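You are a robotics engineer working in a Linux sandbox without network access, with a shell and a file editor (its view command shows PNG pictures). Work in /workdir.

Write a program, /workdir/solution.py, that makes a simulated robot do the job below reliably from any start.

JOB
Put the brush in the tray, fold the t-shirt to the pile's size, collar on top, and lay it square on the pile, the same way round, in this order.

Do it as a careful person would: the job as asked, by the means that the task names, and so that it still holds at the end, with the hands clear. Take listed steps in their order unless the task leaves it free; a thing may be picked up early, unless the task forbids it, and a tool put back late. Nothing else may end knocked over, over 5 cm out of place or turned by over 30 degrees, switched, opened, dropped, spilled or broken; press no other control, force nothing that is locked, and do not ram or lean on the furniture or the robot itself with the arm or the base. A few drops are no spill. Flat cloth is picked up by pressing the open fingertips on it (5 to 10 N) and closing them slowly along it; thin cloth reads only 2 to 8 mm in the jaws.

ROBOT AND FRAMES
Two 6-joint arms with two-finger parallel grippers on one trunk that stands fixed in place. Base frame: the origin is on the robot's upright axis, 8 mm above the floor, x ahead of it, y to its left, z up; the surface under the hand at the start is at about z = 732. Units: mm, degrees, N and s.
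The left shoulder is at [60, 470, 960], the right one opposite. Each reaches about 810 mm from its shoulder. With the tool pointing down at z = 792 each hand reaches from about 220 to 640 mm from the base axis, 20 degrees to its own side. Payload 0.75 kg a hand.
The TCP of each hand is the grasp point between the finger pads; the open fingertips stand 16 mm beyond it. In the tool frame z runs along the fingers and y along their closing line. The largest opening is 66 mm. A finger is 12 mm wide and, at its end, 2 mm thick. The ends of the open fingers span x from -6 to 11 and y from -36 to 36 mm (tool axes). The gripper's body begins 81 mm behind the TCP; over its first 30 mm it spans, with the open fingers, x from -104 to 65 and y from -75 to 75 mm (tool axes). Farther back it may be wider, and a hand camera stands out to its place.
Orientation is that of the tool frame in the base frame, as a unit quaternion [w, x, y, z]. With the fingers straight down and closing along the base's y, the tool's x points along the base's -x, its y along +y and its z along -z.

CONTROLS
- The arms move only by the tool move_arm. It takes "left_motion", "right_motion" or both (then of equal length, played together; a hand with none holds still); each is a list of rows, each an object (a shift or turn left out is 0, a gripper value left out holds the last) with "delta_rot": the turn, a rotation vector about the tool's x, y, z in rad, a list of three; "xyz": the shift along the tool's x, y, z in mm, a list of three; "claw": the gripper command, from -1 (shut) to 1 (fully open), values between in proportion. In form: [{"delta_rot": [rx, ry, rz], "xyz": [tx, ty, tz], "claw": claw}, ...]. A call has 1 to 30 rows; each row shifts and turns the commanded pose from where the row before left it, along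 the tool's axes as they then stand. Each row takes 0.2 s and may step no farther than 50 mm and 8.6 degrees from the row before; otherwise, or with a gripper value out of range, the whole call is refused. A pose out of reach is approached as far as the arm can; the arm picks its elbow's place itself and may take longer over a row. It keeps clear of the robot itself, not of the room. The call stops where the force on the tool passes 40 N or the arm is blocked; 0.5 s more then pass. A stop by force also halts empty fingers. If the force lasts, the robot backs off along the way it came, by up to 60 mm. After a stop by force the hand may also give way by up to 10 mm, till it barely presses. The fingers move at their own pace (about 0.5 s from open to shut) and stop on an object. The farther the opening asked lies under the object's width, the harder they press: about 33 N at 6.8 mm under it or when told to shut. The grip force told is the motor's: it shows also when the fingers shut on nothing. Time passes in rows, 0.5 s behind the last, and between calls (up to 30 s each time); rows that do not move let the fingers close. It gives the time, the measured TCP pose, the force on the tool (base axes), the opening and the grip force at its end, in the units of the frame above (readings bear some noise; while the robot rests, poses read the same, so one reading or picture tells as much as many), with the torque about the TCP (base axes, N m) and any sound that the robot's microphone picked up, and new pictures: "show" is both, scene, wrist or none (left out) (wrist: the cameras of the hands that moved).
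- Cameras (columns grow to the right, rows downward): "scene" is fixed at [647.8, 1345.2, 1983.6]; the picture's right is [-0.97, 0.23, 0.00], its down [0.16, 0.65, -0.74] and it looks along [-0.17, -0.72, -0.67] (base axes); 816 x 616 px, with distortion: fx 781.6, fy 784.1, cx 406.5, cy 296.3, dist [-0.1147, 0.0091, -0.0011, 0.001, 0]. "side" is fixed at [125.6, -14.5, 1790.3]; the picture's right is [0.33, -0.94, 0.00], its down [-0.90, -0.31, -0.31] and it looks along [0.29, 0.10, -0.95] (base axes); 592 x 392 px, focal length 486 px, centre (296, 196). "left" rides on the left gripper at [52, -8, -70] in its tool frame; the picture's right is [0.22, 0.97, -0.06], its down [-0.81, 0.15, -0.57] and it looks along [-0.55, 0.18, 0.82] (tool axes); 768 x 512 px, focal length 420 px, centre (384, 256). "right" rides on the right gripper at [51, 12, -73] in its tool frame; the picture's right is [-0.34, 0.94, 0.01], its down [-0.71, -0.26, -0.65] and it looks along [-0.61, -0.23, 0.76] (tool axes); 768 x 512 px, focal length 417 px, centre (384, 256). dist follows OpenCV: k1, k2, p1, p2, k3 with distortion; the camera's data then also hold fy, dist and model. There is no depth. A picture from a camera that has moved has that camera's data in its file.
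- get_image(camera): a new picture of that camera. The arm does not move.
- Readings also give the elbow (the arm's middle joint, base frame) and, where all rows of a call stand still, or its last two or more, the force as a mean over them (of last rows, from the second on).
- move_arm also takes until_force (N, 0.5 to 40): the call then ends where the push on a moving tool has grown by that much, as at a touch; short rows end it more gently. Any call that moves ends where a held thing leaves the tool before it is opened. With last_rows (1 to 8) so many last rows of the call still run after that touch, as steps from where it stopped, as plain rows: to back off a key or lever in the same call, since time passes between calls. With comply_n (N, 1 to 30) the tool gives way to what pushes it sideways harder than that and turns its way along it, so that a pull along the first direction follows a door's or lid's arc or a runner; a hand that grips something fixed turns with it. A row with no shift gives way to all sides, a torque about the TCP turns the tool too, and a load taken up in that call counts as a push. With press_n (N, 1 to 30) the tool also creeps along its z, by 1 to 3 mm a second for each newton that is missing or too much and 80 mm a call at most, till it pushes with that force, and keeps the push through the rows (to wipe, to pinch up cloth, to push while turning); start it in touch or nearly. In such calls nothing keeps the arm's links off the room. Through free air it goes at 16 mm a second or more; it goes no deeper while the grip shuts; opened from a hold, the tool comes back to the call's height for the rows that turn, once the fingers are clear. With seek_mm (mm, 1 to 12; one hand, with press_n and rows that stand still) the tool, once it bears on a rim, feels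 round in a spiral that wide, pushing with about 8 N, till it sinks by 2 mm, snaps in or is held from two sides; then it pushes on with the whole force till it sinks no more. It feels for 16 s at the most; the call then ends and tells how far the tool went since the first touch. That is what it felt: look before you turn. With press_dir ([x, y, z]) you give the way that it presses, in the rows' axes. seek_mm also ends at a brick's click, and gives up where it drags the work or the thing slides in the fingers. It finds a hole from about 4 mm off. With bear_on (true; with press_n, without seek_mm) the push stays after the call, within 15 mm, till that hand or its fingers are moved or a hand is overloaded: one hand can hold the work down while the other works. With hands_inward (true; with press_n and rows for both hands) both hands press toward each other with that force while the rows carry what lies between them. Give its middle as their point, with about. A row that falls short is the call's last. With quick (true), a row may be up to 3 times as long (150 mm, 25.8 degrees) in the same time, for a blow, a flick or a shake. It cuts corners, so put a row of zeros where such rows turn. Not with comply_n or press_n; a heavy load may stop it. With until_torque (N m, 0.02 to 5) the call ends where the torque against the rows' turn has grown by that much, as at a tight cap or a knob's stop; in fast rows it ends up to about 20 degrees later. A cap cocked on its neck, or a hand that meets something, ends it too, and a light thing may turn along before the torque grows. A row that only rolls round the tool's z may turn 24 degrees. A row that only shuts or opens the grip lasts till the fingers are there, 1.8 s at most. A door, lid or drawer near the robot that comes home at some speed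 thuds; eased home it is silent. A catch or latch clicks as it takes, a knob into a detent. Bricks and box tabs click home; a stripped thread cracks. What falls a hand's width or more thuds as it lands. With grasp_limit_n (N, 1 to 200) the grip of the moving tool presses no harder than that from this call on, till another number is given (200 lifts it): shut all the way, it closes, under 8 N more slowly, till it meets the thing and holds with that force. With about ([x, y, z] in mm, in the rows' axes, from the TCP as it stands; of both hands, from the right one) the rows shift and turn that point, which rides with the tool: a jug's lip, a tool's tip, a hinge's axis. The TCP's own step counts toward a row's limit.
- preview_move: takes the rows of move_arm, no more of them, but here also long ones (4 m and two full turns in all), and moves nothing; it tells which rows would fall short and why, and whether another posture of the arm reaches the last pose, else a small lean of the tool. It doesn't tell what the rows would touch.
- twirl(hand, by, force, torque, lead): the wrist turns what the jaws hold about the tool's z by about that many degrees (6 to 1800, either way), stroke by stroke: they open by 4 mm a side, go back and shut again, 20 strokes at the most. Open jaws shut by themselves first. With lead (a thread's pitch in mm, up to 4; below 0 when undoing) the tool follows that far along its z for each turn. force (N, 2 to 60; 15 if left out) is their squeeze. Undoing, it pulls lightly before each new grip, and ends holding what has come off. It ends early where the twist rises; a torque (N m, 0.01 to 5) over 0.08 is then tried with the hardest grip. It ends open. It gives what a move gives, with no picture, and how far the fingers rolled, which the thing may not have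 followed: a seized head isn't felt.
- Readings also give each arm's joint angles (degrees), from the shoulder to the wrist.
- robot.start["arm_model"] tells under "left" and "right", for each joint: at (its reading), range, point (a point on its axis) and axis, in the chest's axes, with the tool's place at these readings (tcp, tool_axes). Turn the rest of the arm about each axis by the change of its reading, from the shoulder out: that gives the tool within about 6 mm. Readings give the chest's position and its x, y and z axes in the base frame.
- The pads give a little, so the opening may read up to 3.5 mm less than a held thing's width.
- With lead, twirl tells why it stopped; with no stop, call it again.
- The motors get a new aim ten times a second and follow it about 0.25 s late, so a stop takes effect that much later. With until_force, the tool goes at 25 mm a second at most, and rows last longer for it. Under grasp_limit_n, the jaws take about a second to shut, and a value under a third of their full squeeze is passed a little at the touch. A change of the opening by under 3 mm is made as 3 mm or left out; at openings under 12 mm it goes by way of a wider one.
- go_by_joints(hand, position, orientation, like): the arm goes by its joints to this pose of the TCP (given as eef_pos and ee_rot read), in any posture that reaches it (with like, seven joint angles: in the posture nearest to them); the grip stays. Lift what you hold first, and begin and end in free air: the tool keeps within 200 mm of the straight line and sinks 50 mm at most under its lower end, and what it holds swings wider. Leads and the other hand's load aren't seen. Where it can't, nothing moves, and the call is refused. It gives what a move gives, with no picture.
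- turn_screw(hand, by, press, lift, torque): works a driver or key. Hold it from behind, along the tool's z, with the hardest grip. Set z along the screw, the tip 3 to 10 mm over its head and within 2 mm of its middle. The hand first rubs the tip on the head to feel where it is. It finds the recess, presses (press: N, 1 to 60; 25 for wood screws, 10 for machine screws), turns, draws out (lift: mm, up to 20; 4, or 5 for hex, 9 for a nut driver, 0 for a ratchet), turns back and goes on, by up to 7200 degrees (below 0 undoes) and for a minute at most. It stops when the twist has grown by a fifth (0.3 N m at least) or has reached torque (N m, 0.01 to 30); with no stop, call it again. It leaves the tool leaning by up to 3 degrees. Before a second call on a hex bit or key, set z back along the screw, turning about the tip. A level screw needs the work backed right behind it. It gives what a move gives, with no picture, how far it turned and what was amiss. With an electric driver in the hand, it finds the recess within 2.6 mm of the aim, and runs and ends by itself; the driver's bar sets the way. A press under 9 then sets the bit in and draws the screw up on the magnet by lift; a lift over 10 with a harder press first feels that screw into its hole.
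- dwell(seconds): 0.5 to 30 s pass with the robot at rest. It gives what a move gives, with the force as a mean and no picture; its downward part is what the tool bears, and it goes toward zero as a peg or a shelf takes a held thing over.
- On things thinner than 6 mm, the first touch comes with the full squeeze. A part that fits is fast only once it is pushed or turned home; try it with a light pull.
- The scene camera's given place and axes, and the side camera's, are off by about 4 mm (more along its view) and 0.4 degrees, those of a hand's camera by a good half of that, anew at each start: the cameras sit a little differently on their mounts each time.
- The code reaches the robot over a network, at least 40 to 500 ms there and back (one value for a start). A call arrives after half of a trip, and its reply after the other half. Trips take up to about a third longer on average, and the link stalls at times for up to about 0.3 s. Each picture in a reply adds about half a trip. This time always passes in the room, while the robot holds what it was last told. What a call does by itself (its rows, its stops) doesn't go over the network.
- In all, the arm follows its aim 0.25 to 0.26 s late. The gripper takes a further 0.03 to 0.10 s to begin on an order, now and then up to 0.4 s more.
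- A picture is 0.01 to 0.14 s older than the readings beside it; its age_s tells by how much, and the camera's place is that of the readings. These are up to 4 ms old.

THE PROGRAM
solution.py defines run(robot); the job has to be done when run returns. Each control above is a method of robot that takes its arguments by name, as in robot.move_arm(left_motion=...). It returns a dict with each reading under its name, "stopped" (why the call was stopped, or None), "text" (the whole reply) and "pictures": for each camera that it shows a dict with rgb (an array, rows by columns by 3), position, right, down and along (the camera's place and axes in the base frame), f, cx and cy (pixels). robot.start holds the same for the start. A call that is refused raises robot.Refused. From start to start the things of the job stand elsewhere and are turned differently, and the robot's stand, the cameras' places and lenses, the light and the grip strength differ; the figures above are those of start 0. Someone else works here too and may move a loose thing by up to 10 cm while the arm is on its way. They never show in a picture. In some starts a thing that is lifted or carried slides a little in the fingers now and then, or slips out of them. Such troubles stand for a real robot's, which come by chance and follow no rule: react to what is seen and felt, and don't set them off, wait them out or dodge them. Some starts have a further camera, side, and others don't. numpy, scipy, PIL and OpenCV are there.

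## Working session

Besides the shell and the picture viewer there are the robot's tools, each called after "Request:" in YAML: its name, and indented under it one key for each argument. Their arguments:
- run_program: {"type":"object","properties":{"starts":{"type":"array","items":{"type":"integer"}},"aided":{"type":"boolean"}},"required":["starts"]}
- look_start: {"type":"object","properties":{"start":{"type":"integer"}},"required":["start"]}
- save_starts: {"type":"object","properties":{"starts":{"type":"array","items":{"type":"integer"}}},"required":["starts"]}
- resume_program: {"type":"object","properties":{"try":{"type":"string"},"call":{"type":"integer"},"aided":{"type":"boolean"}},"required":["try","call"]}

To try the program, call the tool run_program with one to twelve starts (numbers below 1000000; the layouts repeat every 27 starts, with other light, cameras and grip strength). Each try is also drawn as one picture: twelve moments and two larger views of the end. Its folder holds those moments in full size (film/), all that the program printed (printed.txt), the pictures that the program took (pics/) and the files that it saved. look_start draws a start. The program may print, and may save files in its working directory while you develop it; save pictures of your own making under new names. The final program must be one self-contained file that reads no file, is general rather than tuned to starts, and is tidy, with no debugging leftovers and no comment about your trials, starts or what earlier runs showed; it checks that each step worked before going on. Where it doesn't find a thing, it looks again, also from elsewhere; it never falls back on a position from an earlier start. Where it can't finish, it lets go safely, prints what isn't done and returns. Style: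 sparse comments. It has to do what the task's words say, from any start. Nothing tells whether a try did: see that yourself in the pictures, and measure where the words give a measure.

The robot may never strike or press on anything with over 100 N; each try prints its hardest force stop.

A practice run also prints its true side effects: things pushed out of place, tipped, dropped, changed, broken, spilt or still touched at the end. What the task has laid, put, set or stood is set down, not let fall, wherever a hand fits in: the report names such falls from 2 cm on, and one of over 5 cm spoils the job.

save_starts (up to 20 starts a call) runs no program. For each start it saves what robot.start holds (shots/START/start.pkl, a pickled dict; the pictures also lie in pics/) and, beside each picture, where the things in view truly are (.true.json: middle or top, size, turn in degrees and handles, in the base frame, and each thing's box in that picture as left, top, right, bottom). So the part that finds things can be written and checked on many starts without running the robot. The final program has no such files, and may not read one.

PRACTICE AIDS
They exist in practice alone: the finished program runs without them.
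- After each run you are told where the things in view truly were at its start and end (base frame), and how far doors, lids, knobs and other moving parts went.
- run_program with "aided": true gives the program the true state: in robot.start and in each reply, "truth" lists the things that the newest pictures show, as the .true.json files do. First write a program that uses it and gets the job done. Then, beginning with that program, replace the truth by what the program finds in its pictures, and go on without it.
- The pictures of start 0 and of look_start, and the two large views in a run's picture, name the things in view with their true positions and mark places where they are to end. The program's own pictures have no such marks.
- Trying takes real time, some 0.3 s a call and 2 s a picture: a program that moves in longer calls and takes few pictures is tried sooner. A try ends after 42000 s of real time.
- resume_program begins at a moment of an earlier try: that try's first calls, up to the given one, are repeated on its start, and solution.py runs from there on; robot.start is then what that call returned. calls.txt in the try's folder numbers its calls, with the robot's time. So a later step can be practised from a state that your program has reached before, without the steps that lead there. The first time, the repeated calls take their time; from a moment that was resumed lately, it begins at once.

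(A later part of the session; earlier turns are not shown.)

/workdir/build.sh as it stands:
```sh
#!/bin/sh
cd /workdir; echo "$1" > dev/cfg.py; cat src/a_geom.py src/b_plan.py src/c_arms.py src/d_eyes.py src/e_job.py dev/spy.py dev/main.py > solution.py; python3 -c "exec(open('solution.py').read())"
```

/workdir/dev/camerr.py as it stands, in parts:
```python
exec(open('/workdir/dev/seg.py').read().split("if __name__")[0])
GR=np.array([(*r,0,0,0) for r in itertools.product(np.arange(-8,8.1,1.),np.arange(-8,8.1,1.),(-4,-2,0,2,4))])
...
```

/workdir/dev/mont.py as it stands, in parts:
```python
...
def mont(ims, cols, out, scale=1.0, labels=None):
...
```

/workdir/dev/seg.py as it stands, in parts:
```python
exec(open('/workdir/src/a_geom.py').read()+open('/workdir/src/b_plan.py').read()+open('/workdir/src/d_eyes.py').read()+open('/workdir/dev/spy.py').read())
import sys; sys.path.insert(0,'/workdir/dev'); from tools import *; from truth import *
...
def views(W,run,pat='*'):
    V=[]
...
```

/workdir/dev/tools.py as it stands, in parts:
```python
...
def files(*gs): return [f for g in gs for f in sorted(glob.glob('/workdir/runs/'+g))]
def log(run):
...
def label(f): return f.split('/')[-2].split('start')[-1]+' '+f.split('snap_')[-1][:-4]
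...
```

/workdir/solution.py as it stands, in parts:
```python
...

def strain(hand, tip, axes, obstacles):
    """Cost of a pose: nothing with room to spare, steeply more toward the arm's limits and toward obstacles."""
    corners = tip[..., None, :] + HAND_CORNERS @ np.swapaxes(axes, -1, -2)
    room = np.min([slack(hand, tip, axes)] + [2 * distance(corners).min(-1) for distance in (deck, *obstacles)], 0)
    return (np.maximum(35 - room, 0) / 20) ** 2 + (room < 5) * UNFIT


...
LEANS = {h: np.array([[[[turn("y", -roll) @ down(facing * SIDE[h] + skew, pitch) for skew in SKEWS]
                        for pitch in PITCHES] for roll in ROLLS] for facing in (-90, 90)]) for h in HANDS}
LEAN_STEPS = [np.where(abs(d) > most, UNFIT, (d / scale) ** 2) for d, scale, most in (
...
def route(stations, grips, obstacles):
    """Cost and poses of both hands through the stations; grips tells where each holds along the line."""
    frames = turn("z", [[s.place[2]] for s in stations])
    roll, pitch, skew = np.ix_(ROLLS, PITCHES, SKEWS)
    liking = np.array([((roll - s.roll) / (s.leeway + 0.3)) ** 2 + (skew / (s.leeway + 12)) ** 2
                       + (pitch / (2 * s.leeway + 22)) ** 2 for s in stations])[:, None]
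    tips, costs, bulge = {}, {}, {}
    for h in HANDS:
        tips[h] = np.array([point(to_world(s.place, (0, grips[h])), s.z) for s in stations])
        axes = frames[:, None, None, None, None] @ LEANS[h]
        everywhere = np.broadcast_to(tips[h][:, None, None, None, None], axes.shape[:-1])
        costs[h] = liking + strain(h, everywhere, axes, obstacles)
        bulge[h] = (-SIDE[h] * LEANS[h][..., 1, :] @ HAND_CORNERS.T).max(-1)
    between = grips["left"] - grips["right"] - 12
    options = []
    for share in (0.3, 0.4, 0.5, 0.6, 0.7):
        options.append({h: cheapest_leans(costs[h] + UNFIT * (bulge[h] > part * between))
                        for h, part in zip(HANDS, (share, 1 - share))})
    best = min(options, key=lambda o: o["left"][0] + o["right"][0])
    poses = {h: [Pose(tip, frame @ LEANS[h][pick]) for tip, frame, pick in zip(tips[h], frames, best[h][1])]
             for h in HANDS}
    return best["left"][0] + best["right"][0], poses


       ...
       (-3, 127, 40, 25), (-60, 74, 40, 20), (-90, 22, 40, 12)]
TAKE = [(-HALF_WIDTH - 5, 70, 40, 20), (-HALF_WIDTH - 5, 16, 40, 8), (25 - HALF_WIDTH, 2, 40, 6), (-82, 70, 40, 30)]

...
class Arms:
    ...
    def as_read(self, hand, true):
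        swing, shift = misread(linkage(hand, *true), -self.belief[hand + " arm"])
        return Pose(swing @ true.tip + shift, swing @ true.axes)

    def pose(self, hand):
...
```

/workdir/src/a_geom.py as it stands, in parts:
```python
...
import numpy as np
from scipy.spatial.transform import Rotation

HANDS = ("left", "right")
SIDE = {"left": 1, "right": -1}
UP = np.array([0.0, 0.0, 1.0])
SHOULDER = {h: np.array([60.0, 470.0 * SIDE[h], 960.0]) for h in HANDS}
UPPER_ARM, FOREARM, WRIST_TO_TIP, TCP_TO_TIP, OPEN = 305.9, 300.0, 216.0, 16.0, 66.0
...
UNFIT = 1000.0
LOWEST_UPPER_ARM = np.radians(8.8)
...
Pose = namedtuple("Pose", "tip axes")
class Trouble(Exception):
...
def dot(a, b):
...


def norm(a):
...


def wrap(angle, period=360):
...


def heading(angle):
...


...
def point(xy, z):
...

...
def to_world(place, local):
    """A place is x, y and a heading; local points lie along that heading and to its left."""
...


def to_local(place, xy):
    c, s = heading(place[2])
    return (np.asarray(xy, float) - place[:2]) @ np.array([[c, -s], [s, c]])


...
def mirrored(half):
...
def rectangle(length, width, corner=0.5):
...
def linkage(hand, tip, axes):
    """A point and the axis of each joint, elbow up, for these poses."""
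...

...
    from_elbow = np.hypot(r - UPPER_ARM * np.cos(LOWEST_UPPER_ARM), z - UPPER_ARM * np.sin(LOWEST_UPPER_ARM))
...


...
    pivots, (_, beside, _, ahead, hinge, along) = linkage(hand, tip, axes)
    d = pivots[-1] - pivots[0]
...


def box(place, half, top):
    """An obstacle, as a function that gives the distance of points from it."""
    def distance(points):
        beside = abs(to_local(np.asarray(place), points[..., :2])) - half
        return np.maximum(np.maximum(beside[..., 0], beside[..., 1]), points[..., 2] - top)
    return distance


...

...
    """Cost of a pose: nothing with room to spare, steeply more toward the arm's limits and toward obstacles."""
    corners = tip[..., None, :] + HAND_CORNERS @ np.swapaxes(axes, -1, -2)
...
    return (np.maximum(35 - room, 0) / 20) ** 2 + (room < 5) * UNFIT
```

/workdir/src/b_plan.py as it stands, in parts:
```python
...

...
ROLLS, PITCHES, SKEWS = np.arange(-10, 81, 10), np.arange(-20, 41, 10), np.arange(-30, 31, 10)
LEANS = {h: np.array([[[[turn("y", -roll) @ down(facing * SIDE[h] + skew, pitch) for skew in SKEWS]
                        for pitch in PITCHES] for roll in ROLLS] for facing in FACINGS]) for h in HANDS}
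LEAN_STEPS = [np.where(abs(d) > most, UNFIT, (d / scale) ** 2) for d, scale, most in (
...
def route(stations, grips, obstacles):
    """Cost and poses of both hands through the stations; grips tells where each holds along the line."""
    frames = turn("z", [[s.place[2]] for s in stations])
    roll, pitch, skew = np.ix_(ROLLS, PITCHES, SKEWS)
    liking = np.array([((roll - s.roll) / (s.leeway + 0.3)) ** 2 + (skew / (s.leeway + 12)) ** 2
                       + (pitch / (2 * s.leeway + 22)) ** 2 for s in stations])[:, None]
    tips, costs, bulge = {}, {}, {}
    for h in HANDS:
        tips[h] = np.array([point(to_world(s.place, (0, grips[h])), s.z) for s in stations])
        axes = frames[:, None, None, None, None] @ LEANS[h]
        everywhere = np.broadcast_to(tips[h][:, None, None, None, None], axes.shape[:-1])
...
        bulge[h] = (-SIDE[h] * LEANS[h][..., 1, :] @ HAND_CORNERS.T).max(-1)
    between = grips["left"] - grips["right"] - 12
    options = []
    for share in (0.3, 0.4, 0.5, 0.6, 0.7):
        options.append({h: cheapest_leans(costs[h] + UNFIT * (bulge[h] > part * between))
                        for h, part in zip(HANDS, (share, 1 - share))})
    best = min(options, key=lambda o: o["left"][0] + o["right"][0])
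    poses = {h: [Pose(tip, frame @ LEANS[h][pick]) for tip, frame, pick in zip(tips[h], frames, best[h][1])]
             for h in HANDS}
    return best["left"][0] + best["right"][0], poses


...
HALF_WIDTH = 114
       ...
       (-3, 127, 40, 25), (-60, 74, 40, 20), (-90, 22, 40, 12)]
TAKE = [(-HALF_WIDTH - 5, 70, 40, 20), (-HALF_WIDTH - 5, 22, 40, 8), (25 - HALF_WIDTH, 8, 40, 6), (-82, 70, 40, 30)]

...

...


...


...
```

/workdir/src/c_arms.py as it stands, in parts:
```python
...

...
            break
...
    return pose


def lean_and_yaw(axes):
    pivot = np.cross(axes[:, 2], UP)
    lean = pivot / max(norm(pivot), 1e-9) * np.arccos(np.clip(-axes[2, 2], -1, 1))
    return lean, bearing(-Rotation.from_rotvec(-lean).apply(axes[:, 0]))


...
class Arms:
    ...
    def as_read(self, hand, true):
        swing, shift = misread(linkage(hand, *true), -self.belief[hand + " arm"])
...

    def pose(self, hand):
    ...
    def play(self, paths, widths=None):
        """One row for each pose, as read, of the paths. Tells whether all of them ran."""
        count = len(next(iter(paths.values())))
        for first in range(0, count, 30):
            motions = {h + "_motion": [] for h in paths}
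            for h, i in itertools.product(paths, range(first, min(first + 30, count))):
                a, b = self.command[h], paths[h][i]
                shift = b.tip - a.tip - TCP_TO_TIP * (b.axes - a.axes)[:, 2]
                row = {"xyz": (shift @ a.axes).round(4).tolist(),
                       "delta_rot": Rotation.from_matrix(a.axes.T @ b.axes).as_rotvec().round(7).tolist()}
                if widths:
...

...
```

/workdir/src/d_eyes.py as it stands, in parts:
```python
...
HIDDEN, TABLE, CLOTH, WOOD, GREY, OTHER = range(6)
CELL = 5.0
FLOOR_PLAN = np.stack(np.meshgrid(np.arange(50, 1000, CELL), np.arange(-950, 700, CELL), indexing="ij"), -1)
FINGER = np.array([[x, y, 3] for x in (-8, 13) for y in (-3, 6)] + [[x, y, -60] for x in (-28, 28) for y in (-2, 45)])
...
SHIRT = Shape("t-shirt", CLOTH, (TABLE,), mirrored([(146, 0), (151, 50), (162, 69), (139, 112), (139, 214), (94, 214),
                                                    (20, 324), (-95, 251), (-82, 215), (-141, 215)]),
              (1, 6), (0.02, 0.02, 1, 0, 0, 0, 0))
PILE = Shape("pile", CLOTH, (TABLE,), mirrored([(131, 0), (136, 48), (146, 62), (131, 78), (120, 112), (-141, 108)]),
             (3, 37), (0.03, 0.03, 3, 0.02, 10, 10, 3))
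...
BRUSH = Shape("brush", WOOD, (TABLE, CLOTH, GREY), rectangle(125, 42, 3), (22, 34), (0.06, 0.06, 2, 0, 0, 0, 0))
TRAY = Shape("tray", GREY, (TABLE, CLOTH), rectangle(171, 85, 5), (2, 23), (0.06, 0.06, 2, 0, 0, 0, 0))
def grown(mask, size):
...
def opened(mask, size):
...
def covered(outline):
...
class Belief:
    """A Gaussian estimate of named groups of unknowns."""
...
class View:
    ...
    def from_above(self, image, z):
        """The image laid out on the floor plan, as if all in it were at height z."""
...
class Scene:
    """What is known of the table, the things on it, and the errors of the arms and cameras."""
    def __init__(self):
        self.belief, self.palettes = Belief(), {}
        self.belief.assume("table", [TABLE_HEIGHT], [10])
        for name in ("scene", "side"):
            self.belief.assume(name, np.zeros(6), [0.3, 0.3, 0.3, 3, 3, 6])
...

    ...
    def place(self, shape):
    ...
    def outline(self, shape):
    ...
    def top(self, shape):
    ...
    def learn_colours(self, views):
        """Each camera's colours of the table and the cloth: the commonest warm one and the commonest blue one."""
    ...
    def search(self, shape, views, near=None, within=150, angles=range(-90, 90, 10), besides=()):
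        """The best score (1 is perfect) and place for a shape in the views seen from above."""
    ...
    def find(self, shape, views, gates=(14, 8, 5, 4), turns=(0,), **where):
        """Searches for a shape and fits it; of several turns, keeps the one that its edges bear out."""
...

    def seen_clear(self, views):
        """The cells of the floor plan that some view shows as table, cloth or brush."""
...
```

View /tmp/a.png

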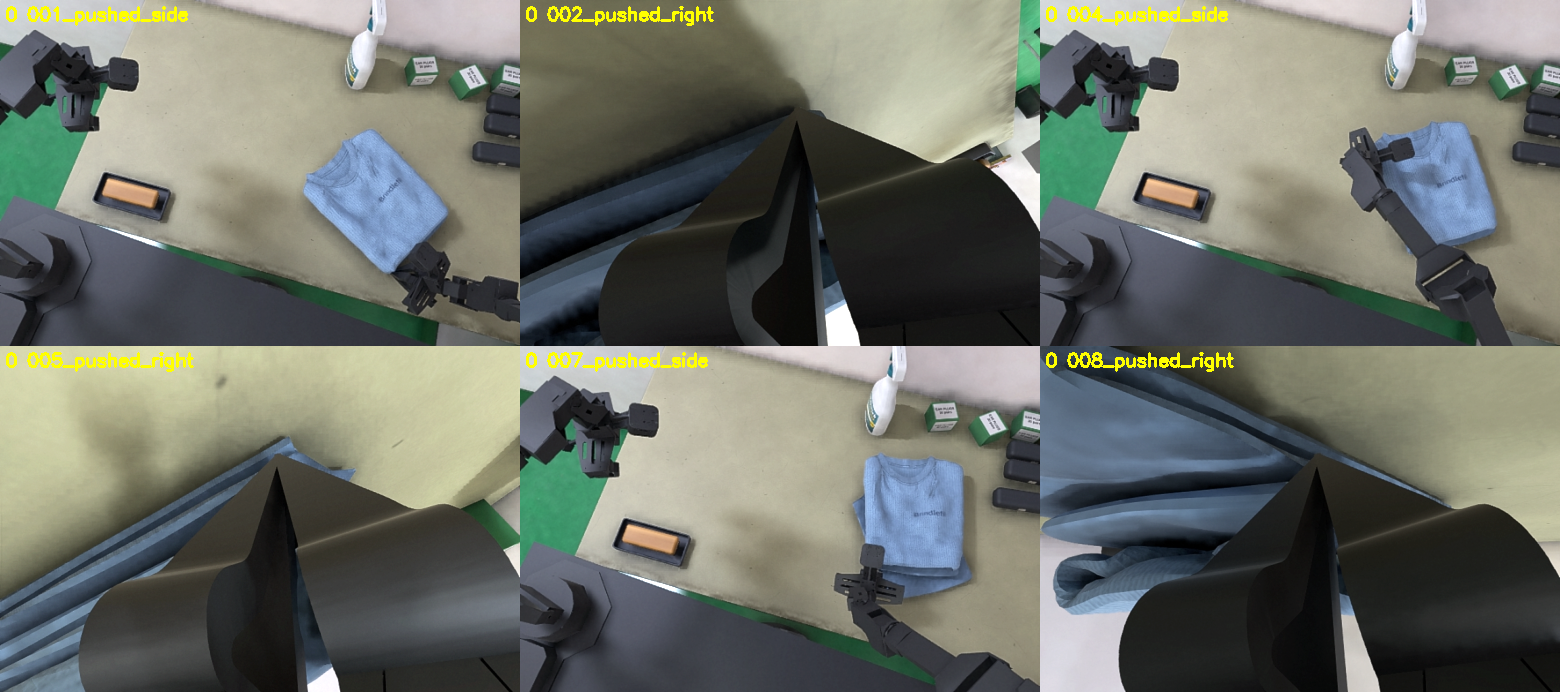

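```bash
cd /workdir && python3 - <<'E'
p='src/a_geom.py'; s=open(p).read()
a=s.index("def slack("); b=s.index("def box(")
s=s[:a]+'''def reach_left(d):
    """How much farther a wrist could go that lies at d from its shoulder."""
    r, z = norm(d[..., :2]), d[..., 2]
    from_elbow = np.hypot(r - UPPER_ARM * np.cos(LOWEST_UPPER_ARM), z - UPPER_ARM * np.sin(LOWEST_UPPER_ARM))
    return np.where(np.arctan2(z, r) > LOWEST_UPPER_ARM, UPPER_ARM + FOREARM - norm(d), FOREARM - from_elbow)


def slack(hand, tip, axes, twist_near=0):
    """Room (about mm) left to the arm's reach and to the wrist's limits, its last joint turned toward twist_near."""
    pivots, (_, beside, _, ahead, hinge, along) = linkage(hand, tip, axes)
    d = pivots[-1] - pivots[0]
    roll, bend = np.degrees(np.arccos(np.clip([dot(hinge, beside), dot(along, ahead)], -1, 1)))
    twist = -SIDE[hand] * np.degrees(np.arctan2(dot(hinge, axes[..., 0]), dot(hinge, axes[..., 1])))
    twist = abs(twist_near + wrap(twist - twist_near))
    return np.min([reach_left(d), norm(d[..., :2]) - 90, norm(d) - 130,
                   2 * (140 - roll), 3 * (122 - bend), 4 * (bend - 8), 4 * (166 - twist)], 0)


'''+s[b:]
s=s.replace("def strain(hand, tip, axes, obstacles):","def strain(hand, tip, axes, obstacles, twist_near=0):")
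s=s.replace("    room = np.min([slack(hand, tip, axes)] + [2 * distance(corners).min(-1) for distance in (deck, *obstacles)], 0)\n",
"    room = np.min([2 * distance(corners).min(-1) for distance in (deck, *obstacles)], 0)\n    room = np.minimum(room, slack(hand, tip, axes, twist_near))\n")
s=s.replace('''def heading(angle):
    return np.array([np.cos(np.radians(angle)), np.sin(np.radians(angle))])
''','''def heading(angle):
    return np.stack([np.cos(np.radians(angle)), np.sin(np.radians(angle))], -1)
''')
s=s.replace('''    c, s = heading(place[2])
    return np.asarray(local, float) @ np.array([[c, s], [-s, c]]) + place[:2]
''','''    local, ahead = np.asarray(local, float), heading(place[..., 2])
    return place[..., :2] + local[..., :1] * ahead + local[..., 1:] * ahead[..., ::-1] * (-1, 1)
''')
open(p,'w').write(s)

p='src/b_plan.py'; s=open(p).read()
s=s.replace("ROLLS, PITCHES, SKEWS =","FACINGS = np.array([-90, 90])\nROLLS, PITCHES, SKEWS =").replace("for facing in (-90, 90)])","for facing in FACINGS])")
s=s.replace('''        costs[h] = liking + strain(h, everywhere, axes, obstacles)
''','''        twists = np.array([50 + SIDE[h] * s.place[2] + FACINGS for s in stations])[..., None, None, None]
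        costs[h] = liking + strain(h, everywhere, axes, obstacles, twists)
''')
s=s.replace("TAKE = [(-HALF_WIDTH - 5, 70, 40, 20), (-HALF_WIDTH - 5, 16, 40, 8), (25 - HALF_WIDTH, 2, 40, 6)","TAKE = [(-HALF_WIDTH - 5, 70, 40, 20), (-HALF_WIDTH - 5, 22, 40, 8), (25 - HALF_WIDTH, 8, 40, 6)")
a=s.index("GYRATION =")
s=s[:a]+'''# A stroke is a spot on the pile, the direction of the force there (both in the pile's axes) and a length.
# DRAGS press on its top. PUSHES meet its side just above the table, which leaves a shirt on it undisturbed.
GYRATION = 115.0
LENGTHS = (14, 26, 40, 58, 80, 108, 142, 185)
DRAGS = np.array([(x, y, way, length) for x in (-95, -45, 0, 45, 95) for y in (-62, 0, 62) for way in range(0, 360, 18)
                  for length in LENGTHS if heading(way) @ (x, y) > -10])
PUSHES = np.array([(side * x, side * y, way + 90 * (1 - side), length) for side in (1, -1) for length in LENGTHS
                   for x, y, way in [(b, -117, 90) for b in (-108, -75, -45, -20, 0, 20, 45, 75, 108)]
                   + [(-146, b, 0) for b in (-88, -55, -25, 0, 25, 55, 88)]])
RIM = mirrored([(141, 0), (141, 62), (122, 112), (0, 112), (-141, 110), (-141, 0)])


def slid(places, strokes, share=1.0):
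    """The pile's places after this share of the strokes: it moves along the force and turns with its lever."""
    force, length = heading(strokes[..., 2]), strokes[..., 3] * share
    swing = np.degrees(length * (strokes[..., 0] * force[..., 1] - strokes[..., 1] * force[..., 0]) / GYRATION ** 2)
    chord = (length * np.sinc(swing / 360))[..., None] * heading(strokes[..., 2] + swing / 2)
    return np.concatenate([to_world(places, chord), (places[..., 2] + swing)[..., None]], -1)


def plan_strokes(place, goal, strokes, trouble):
    """The few strokes that bring the pile to goal with the least trouble, found by a beam search."""
    places, spent, plans, best = place[None], np.zeros(1), np.zeros((1, 0), int), []
    for _ in range(5):
        ends = slid(places[:, None], strokes)
        far, turned = norm(ends[..., :2] - goal[:2]), abs(wrap(ends[..., 2] - goal[2]))
        left = far / 70 + turned / 25
        i, j = np.unravel_index(np.argsort(spent[:, None] + left, None)[:12000], left.shape)
        spent = spent[i] + 1 + strokes[j, 3] / 200 + trouble(places[i], strokes[j])
        plans = np.column_stack([plans[i], j])
        totals = spent + np.hypot(far[i, j] / 12, turned[i, j] / 6) ** 1.5
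        best.append((totals.min(), plans[totals.argmin()]))
        order = np.argsort(spent + left[i, j])
        _, distinct = np.unique(np.round(ends[i, j][order] / (20, 20, 8)), axis=0, return_index=True)
        keep = order[np.sort(distinct)[:80]]
        places, spent, plans = ends[i, j][keep], spent[keep], plans[keep]
    return strokes[min(best, key=lambda o: o[0])[1]]
'''
open(p,'w').write(s)

p='src/c_arms.py'; s=open(p).read()
s=s.replace('''def lean_and_yaw(axes):''','''def within_reach(hand, pose):
    """Leans the tool a little about its tip, if the arm could not get there otherwise."""
    for _ in range(10):
        d = pose.tip - WRIST_TO_TIP * pose.axes[:, 2] - SHOULDER[hand]
        if reach_left(d) > 2:
            break
        pivot = np.cross(d, UP)
        pose = Pose(pose.tip, Rotation.from_rotvec(pivot / norm(pivot), degrees=True).as_matrix() @ pose.axes)
    return pose


def lean_and_yaw(axes):''')
s=s.replace("a, b = self.command[h], paths[h][i]","a, b = self.command[h], paths[h][i]")
s=s.replace('''        return Pose(swing @ true.tip + shift, swing @ true.axes)
''','''        return within_reach(hand, Pose(swing @ true.tip + shift, swing @ true.axes))
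''')
open(p,'w').write(s)
E
cd dev && python3 - <<'E'
from tools import *
exec(open('/workdir/src/a_geom.py').read())
for n,kw,r in log('017*')[10:90:9]:
  for h in HANDS:
    ax=Rotation.from_quat(np.roll(r[h+'_ee_rot'],-1)).as_matrix(); tip=r[h+'_eef_pos']+16*ax[:,2]
    hinge=linkage(h,tip,ax)[1][4]
    print(h[0],round(r[h+'_joint angles'][6]),round(-SIDE[h]*np.degrees(np.arctan2(dot(hinge,ax[:,0]),dot(hinge,ax[:,1])))),end=' | ')
E
cat truth.py; cat seg.py
```

```text
l 14 14 | r 149 149 | l -53 -53 | r 69 69 | l -53 -53 | r -45 -45 | l -53 -53 | r -90 -90 | l 26 26 | r 6 6 | l 48 48 | r 70 70 | import json,glob,pickle,numpy as np
def truth(i):
    T={}
    for f in sorted(glob.glob(f'/workdir/shots/{i}/pics/*.true.json')):
        for t in json.load(open(f))['things']:
            n=t['name']
            if n=='tray' and 'top' in t: n='traytop'
            if n.startswith('folded'): n='pile%d'%t['centre'][2]
            if n=='blue work t-shirt': n='shirt'
            T[n]=t
    ps=sorted(k for k in T if k.startswith('pile'))
    T['piles']=[T.pop(k) for k in ps]
    return T
def start(i): return pickle.load(open(f'/workdir/shots/{i}/start.pkl','rb'))
if __name__=='__main__':
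  for i in range(4,30):
    T=truth(i); s=T['shirt']; c=np.array(s['corners']); o=np.array(s['own_corners'])
    I=lambda v:[int(x) for x in v]
    print(i,[k for k in T if k not in('shirt','tray','traytop','brush','piles')],'B',I(T['brush']['centre']),I(T['brush']['size']),T['brush']['yaw'],T['brush']['tilt'],'T',I(T['tray']['centre']),I(T['tray']['size']),T['tray']['yaw'],'S',I(s['centre']),'L%d W%d span%d'%(np.linalg.norm(c[0]-c[1]),np.linalg.norm(c[1]-c[2]),np.linalg.norm(o[2]-o[3])),I(s['neck']),s['top_z'],'P',[(I(p['centre']),p['yaw']) for p in T['piles']],[I(p['size']) for p in T['piles'][-1:]])
exec(open('/workdir/src/a_geom.py').read()+open('/workdir/src/b_plan.py').read()+open('/workdir/src/d_eyes.py').read()+open('/workdir/dev/spy.py').read())
import sys; sys.path.insert(0,'/workdir/dev'); from tools import *; from truth import *
PAL=np.array([[60,0,60],[150,200,200],[255,120,0],[0,100,255],[90,90,90],[0,160,0]],np.uint8)
def hpose(r,h):
    ax=Rotation.from_quat(np.roll(r[h+'_ee_rot'],-1)).as_matrix(); return Pose(r[h+'_eef_pos']+16*ax[:,2],ax)
def mk(W,c,r,n): return View(W.belief,n,c,hpose(r,n),r[n+'_width']) if n in HANDS else View(W.belief,n,c)
def views(W,run,pat='*'):
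    V=[]
    for f in files(run+'/snap_'+pat):
        c,T,r=load(f); v=mk(W,c,r,c['name']); v.T=T; v.tag=label(f); v.rgb=c['rgb']; v.r=r; V.append(v)
    return V
def report(W,T):
    S=Spy.__new__(Spy); S.T=T; o=['zt %.1f'%(W.table-T['tray']['foot_top_z'][0])]
    for sh,n in ((SHIRT,'shirt'),(PILE,'pile'),(BRUSH,'brush'),(TRAY,'tray')):
        if n in T and sh.name in W.belief.slots:
            p=S.place(n)+[0,0,90*(n=='tray')]; e=W.place(sh)-p; e[2]=wrap(e[2],180 if n in('brush','tray') else 360)
            o.append('%s %s %s'%(n[0],e,(W.size(sh)-(sorted(T[n]['size'][:2])[::-1] if n in('brush','tray') else 0)).round().astype(int)))
        elif n in T: o.append(n+' MISSING')
    return ' '.join(o)
if __name__=='__main__':
  for run in files('013*','014*'):
   for noside in (1,):
    W=Scene(); V=[v for v in views(W,run.split('/')[-1])[:14] if not(noside and v.name=='side')]; t=time.time(); W.learn_colours(V)
    sc=[]
    W.find(SHIRT,V,(50,35,25,16,10,6,4,4),angles=range(0,360,6)); sc.append(W.score)
    W.find(PILE,V,angles=range(-90,90,8),turns=(0,180),besides=[SHIRT]); sc.append(W.score); ff=W.fits
    for sh in (BRUSH,TRAY): W.find(sh,V); sc.append(W.score)
    print(run[-7:],report(W,V[-1].T),(np.array(sc)*100).astype(int),ff)
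    if 0: print('      R',W.belief['right arm'],'L',W.belief['left arm'],'pile',W.belief['pile'][5:])
  print(np.sqrt(np.diag(W.belief.cov))[W.belief.slots['right arm']])
```

```bash
cd /workdir && grep -c "def plan_strokes\|def reach_left\|def within_reach" src/*.py; python3 - <<'E'
p='src/d_eyes.py'; s=open(p).read()
a=s.index("    def seen_clear(")
s=s[:a]+'''    def seen_clear(self, views, height=0):
        """The cells of the floor plan through which, at this height, some view shows table, cloth or brush."""
        return np.any([opened(np.isin(v.from_above(v.labels, self.table + height), (TABLE, CLOTH, WOOD)), 5)
                       for v in views], 0)

    def chart(self, views):
        """Maps the free part of the table, and what stands on the rest of it as far as no view sees past it."""
        clear = self.seen_clear(views)
        for shape in (SHIRT, PILE, BRUSH, TRAY):
            clear |= grown(covered(self.outline(shape)), 7)
        parts = ndimage.label(clear)[0]
        self.clear = ~opened(parts != np.bincount(parts[clear]).argmax(), 5)
        self.clutter = ~self.clear & (np.cumsum(self.clear, 0) > 8)
        layers = [self.clutter]
        for height in LAYER * np.arange(1, 16):
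            layers.append(layers[-1] & grown(~self.seen_clear(views, height), 5))
        solid = np.dstack([layers[2], layers[2], *layers[2:]])[::2, ::2]
        self.headroom = ndimage.distance_transform_edt(~np.pad(solid, ((0, 0), (0, 0), (0, 4))), (2 * CELL, 2 * CELL, LAYER))

    def off_tall_things(self, points):
        cells = np.round((points - point(FLOOR_PLAN[0, 0], self.table)) / (2 * CELL, 2 * CELL, LAYER)).astype(int)
        return self.headroom[tuple(np.moveaxis(cells.clip(0, np.array(self.headroom.shape) - 1), -1, 0))] - 20
'''
s=s.replace("CELL = 5.0\n","CELL, LAYER = 5.0, 20.0\n")
s=s.replace("        self.belief, self.palettes = Belief(), {}\n","        self.belief, self.palettes = Belief(), {}\n        self.clear, self.clutter, self.headroom = None, None, np.full((1, 1, 1), UNFIT)\n")
open(p,'w').write(s)
p='src/a_geom.py'; s=open(p).read()
s=s.replace("from scipy.spatial","from scipy import ndimage\nfrom scipy.spatial")
open(p,'w').write(s)
E
cd dev; cat > chart.py <<'E'
__name__='x'; exec(open('/workdir/dev/seg.py').read())
ims=[];labs=[]
for run in files('013*','014*')[:8]:
    W=Scene(); V=[v for v in views(W,run.split('/')[-1])[:20] if not(v.name=='side' and int(sys.argv[1]))]; W.learn_colours(V)
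    W.find(SHIRT,V,(50,35,25,16,10,6,4,4),angles=range(0,360,6)); W.find(PILE,V,angles=range(-90,90,8),turns=(0,180),besides=[SHIRT])
    W.find(BRUSH,V); W.find(TRAY,V,near=SHOULDER['left'],within=560)
    t=time.time(); W.chart(V); print(run[-7:],len(V),round(time.time()-t,1))
    h=(W.headroom==0).sum(2).repeat(2,0).repeat(2,1)
    im=np.zeros(h.shape+(3,),np.uint8); im[W.clear]=(200,200,200); im[W.clutter]=(90,90,90); im[h>0]=cv2.applyColorMap((h*15).astype(np.uint8),cv2.COLORMAP_JET)[h>0]
    for n,t in V[-1].T.items():
        if 'size' in t and 'yaw' in t and 'centre' in t:
            o=to_world(np.array([*t['centre'][:2],t['yaw']]),rectangle(*t['size'][:2])); cv2.polylines(im,[np.round((o-FLOOR_PLAN[0,0])/CELL).astype(np.int32)[:,::-1].copy()],True,(255,0,255))
    ims.append(cv2.resize(im[::-1,::-1][:,20:310],None,fx=1.5,fy=1.5,interpolation=cv2.INTER_NEAREST)); labs.append(run[-7:])
mont(ims,4,'/tmp/a.png',1.0,labs)
E
python3 chart.py 0
```

```text
src/a_geom.py:1
src/b_plan.py:1
src/c_arms.py:1
src/d_eyes.py:0
src/e_job.py:0
_start0 20 1.0
_start9 16 0.8
start16 16 0.7
start24 12 0.7
start28 16 0.8
start35 12 0.6
_start4 16 0.8
_start7 16 0.7
```

View /tmp/a.png

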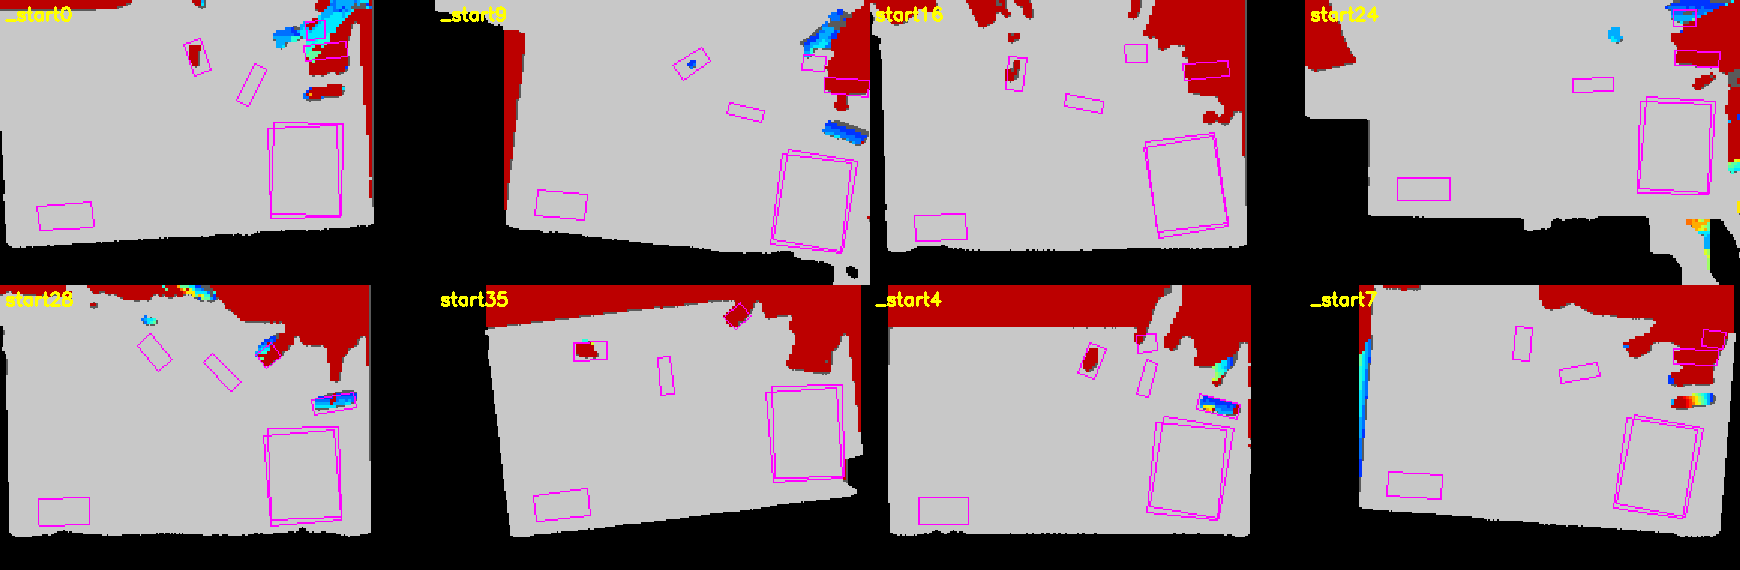

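```bash
cd /workdir && python3 - <<'E'
p='src/d_eyes.py'; s=open(p).read()
a=s.index("    def seen_clear(")
s=s[:a]+'''    def chart(self, views):
        """The cells of the floor plan that most views show as free table, and those behind them that are not."""
        ballots = {}
        for view in views:
            labels = view.from_above(view.labels, self.table)
            plain = view.from_above(view.colours[..., 2], self.table) < self.palettes[view.name][0][2] + 0.22
            free = opened((labels == TABLE) & plain | np.isin(labels, (CLOTH, WOOD)), 5)
            ballots.setdefault(tuple(view.position.round()), []).append((free, labels != HIDDEN))
        free, seen = np.sum([np.any(ballot, 0) for ballot in ballots.values()], 0)
        clear = free > 0.42 * seen
        for shape in (SHIRT, PILE, BRUSH, TRAY):
            clear |= grown(covered(self.outline(shape)), 9)
        parts = cv2.connectedComponents(clear.astype(np.uint8))[1]
        clear = ~opened(parts != np.bincount(parts[clear]).argmax(), 5)
        return clear, ~clear & (np.cumsum(clear, 0) > 8)
'''
s=s.replace("CELL, LAYER = 5.0, 20.0\n","CELL = 5.0\n").replace("        self.clear, self.clutter, self.headroom = None, None, np.full((1, 1, 1), UNFIT)\n","")
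open(p,'w').write(s)
p='src/a_geom.py'; s=open(p).read()
s=s.replace("from scipy import ndimage\n","")
open(p,'w').write(s)
p='dev/chart.py'; s=open(p).read()
s=s.replace("W.chart(V);","W.clear,W.clutter=W.chart(V);").replace("h=(W.headroom==0).sum(2).repeat(2,0).repeat(2,1)","h=W.clear*0")
open(p,'w').write(s)
E
cd dev; python3 chart.py 0 >/dev/null; cp /tmp/a.png /tmp/b.png; python3 chart.py 1 > /dev/null; python3 -c "
import cv2,numpy as np
cv2.imwrite('/tmp/a.png',cv2.resize(np.vstack([cv2.imread('/tmp/b.png'),cv2.imread('/tmp/a.png')]),None,fx=.8,fy=.8,interpolation=cv2.INTER_AREA))"
```

```text
(no output)
```

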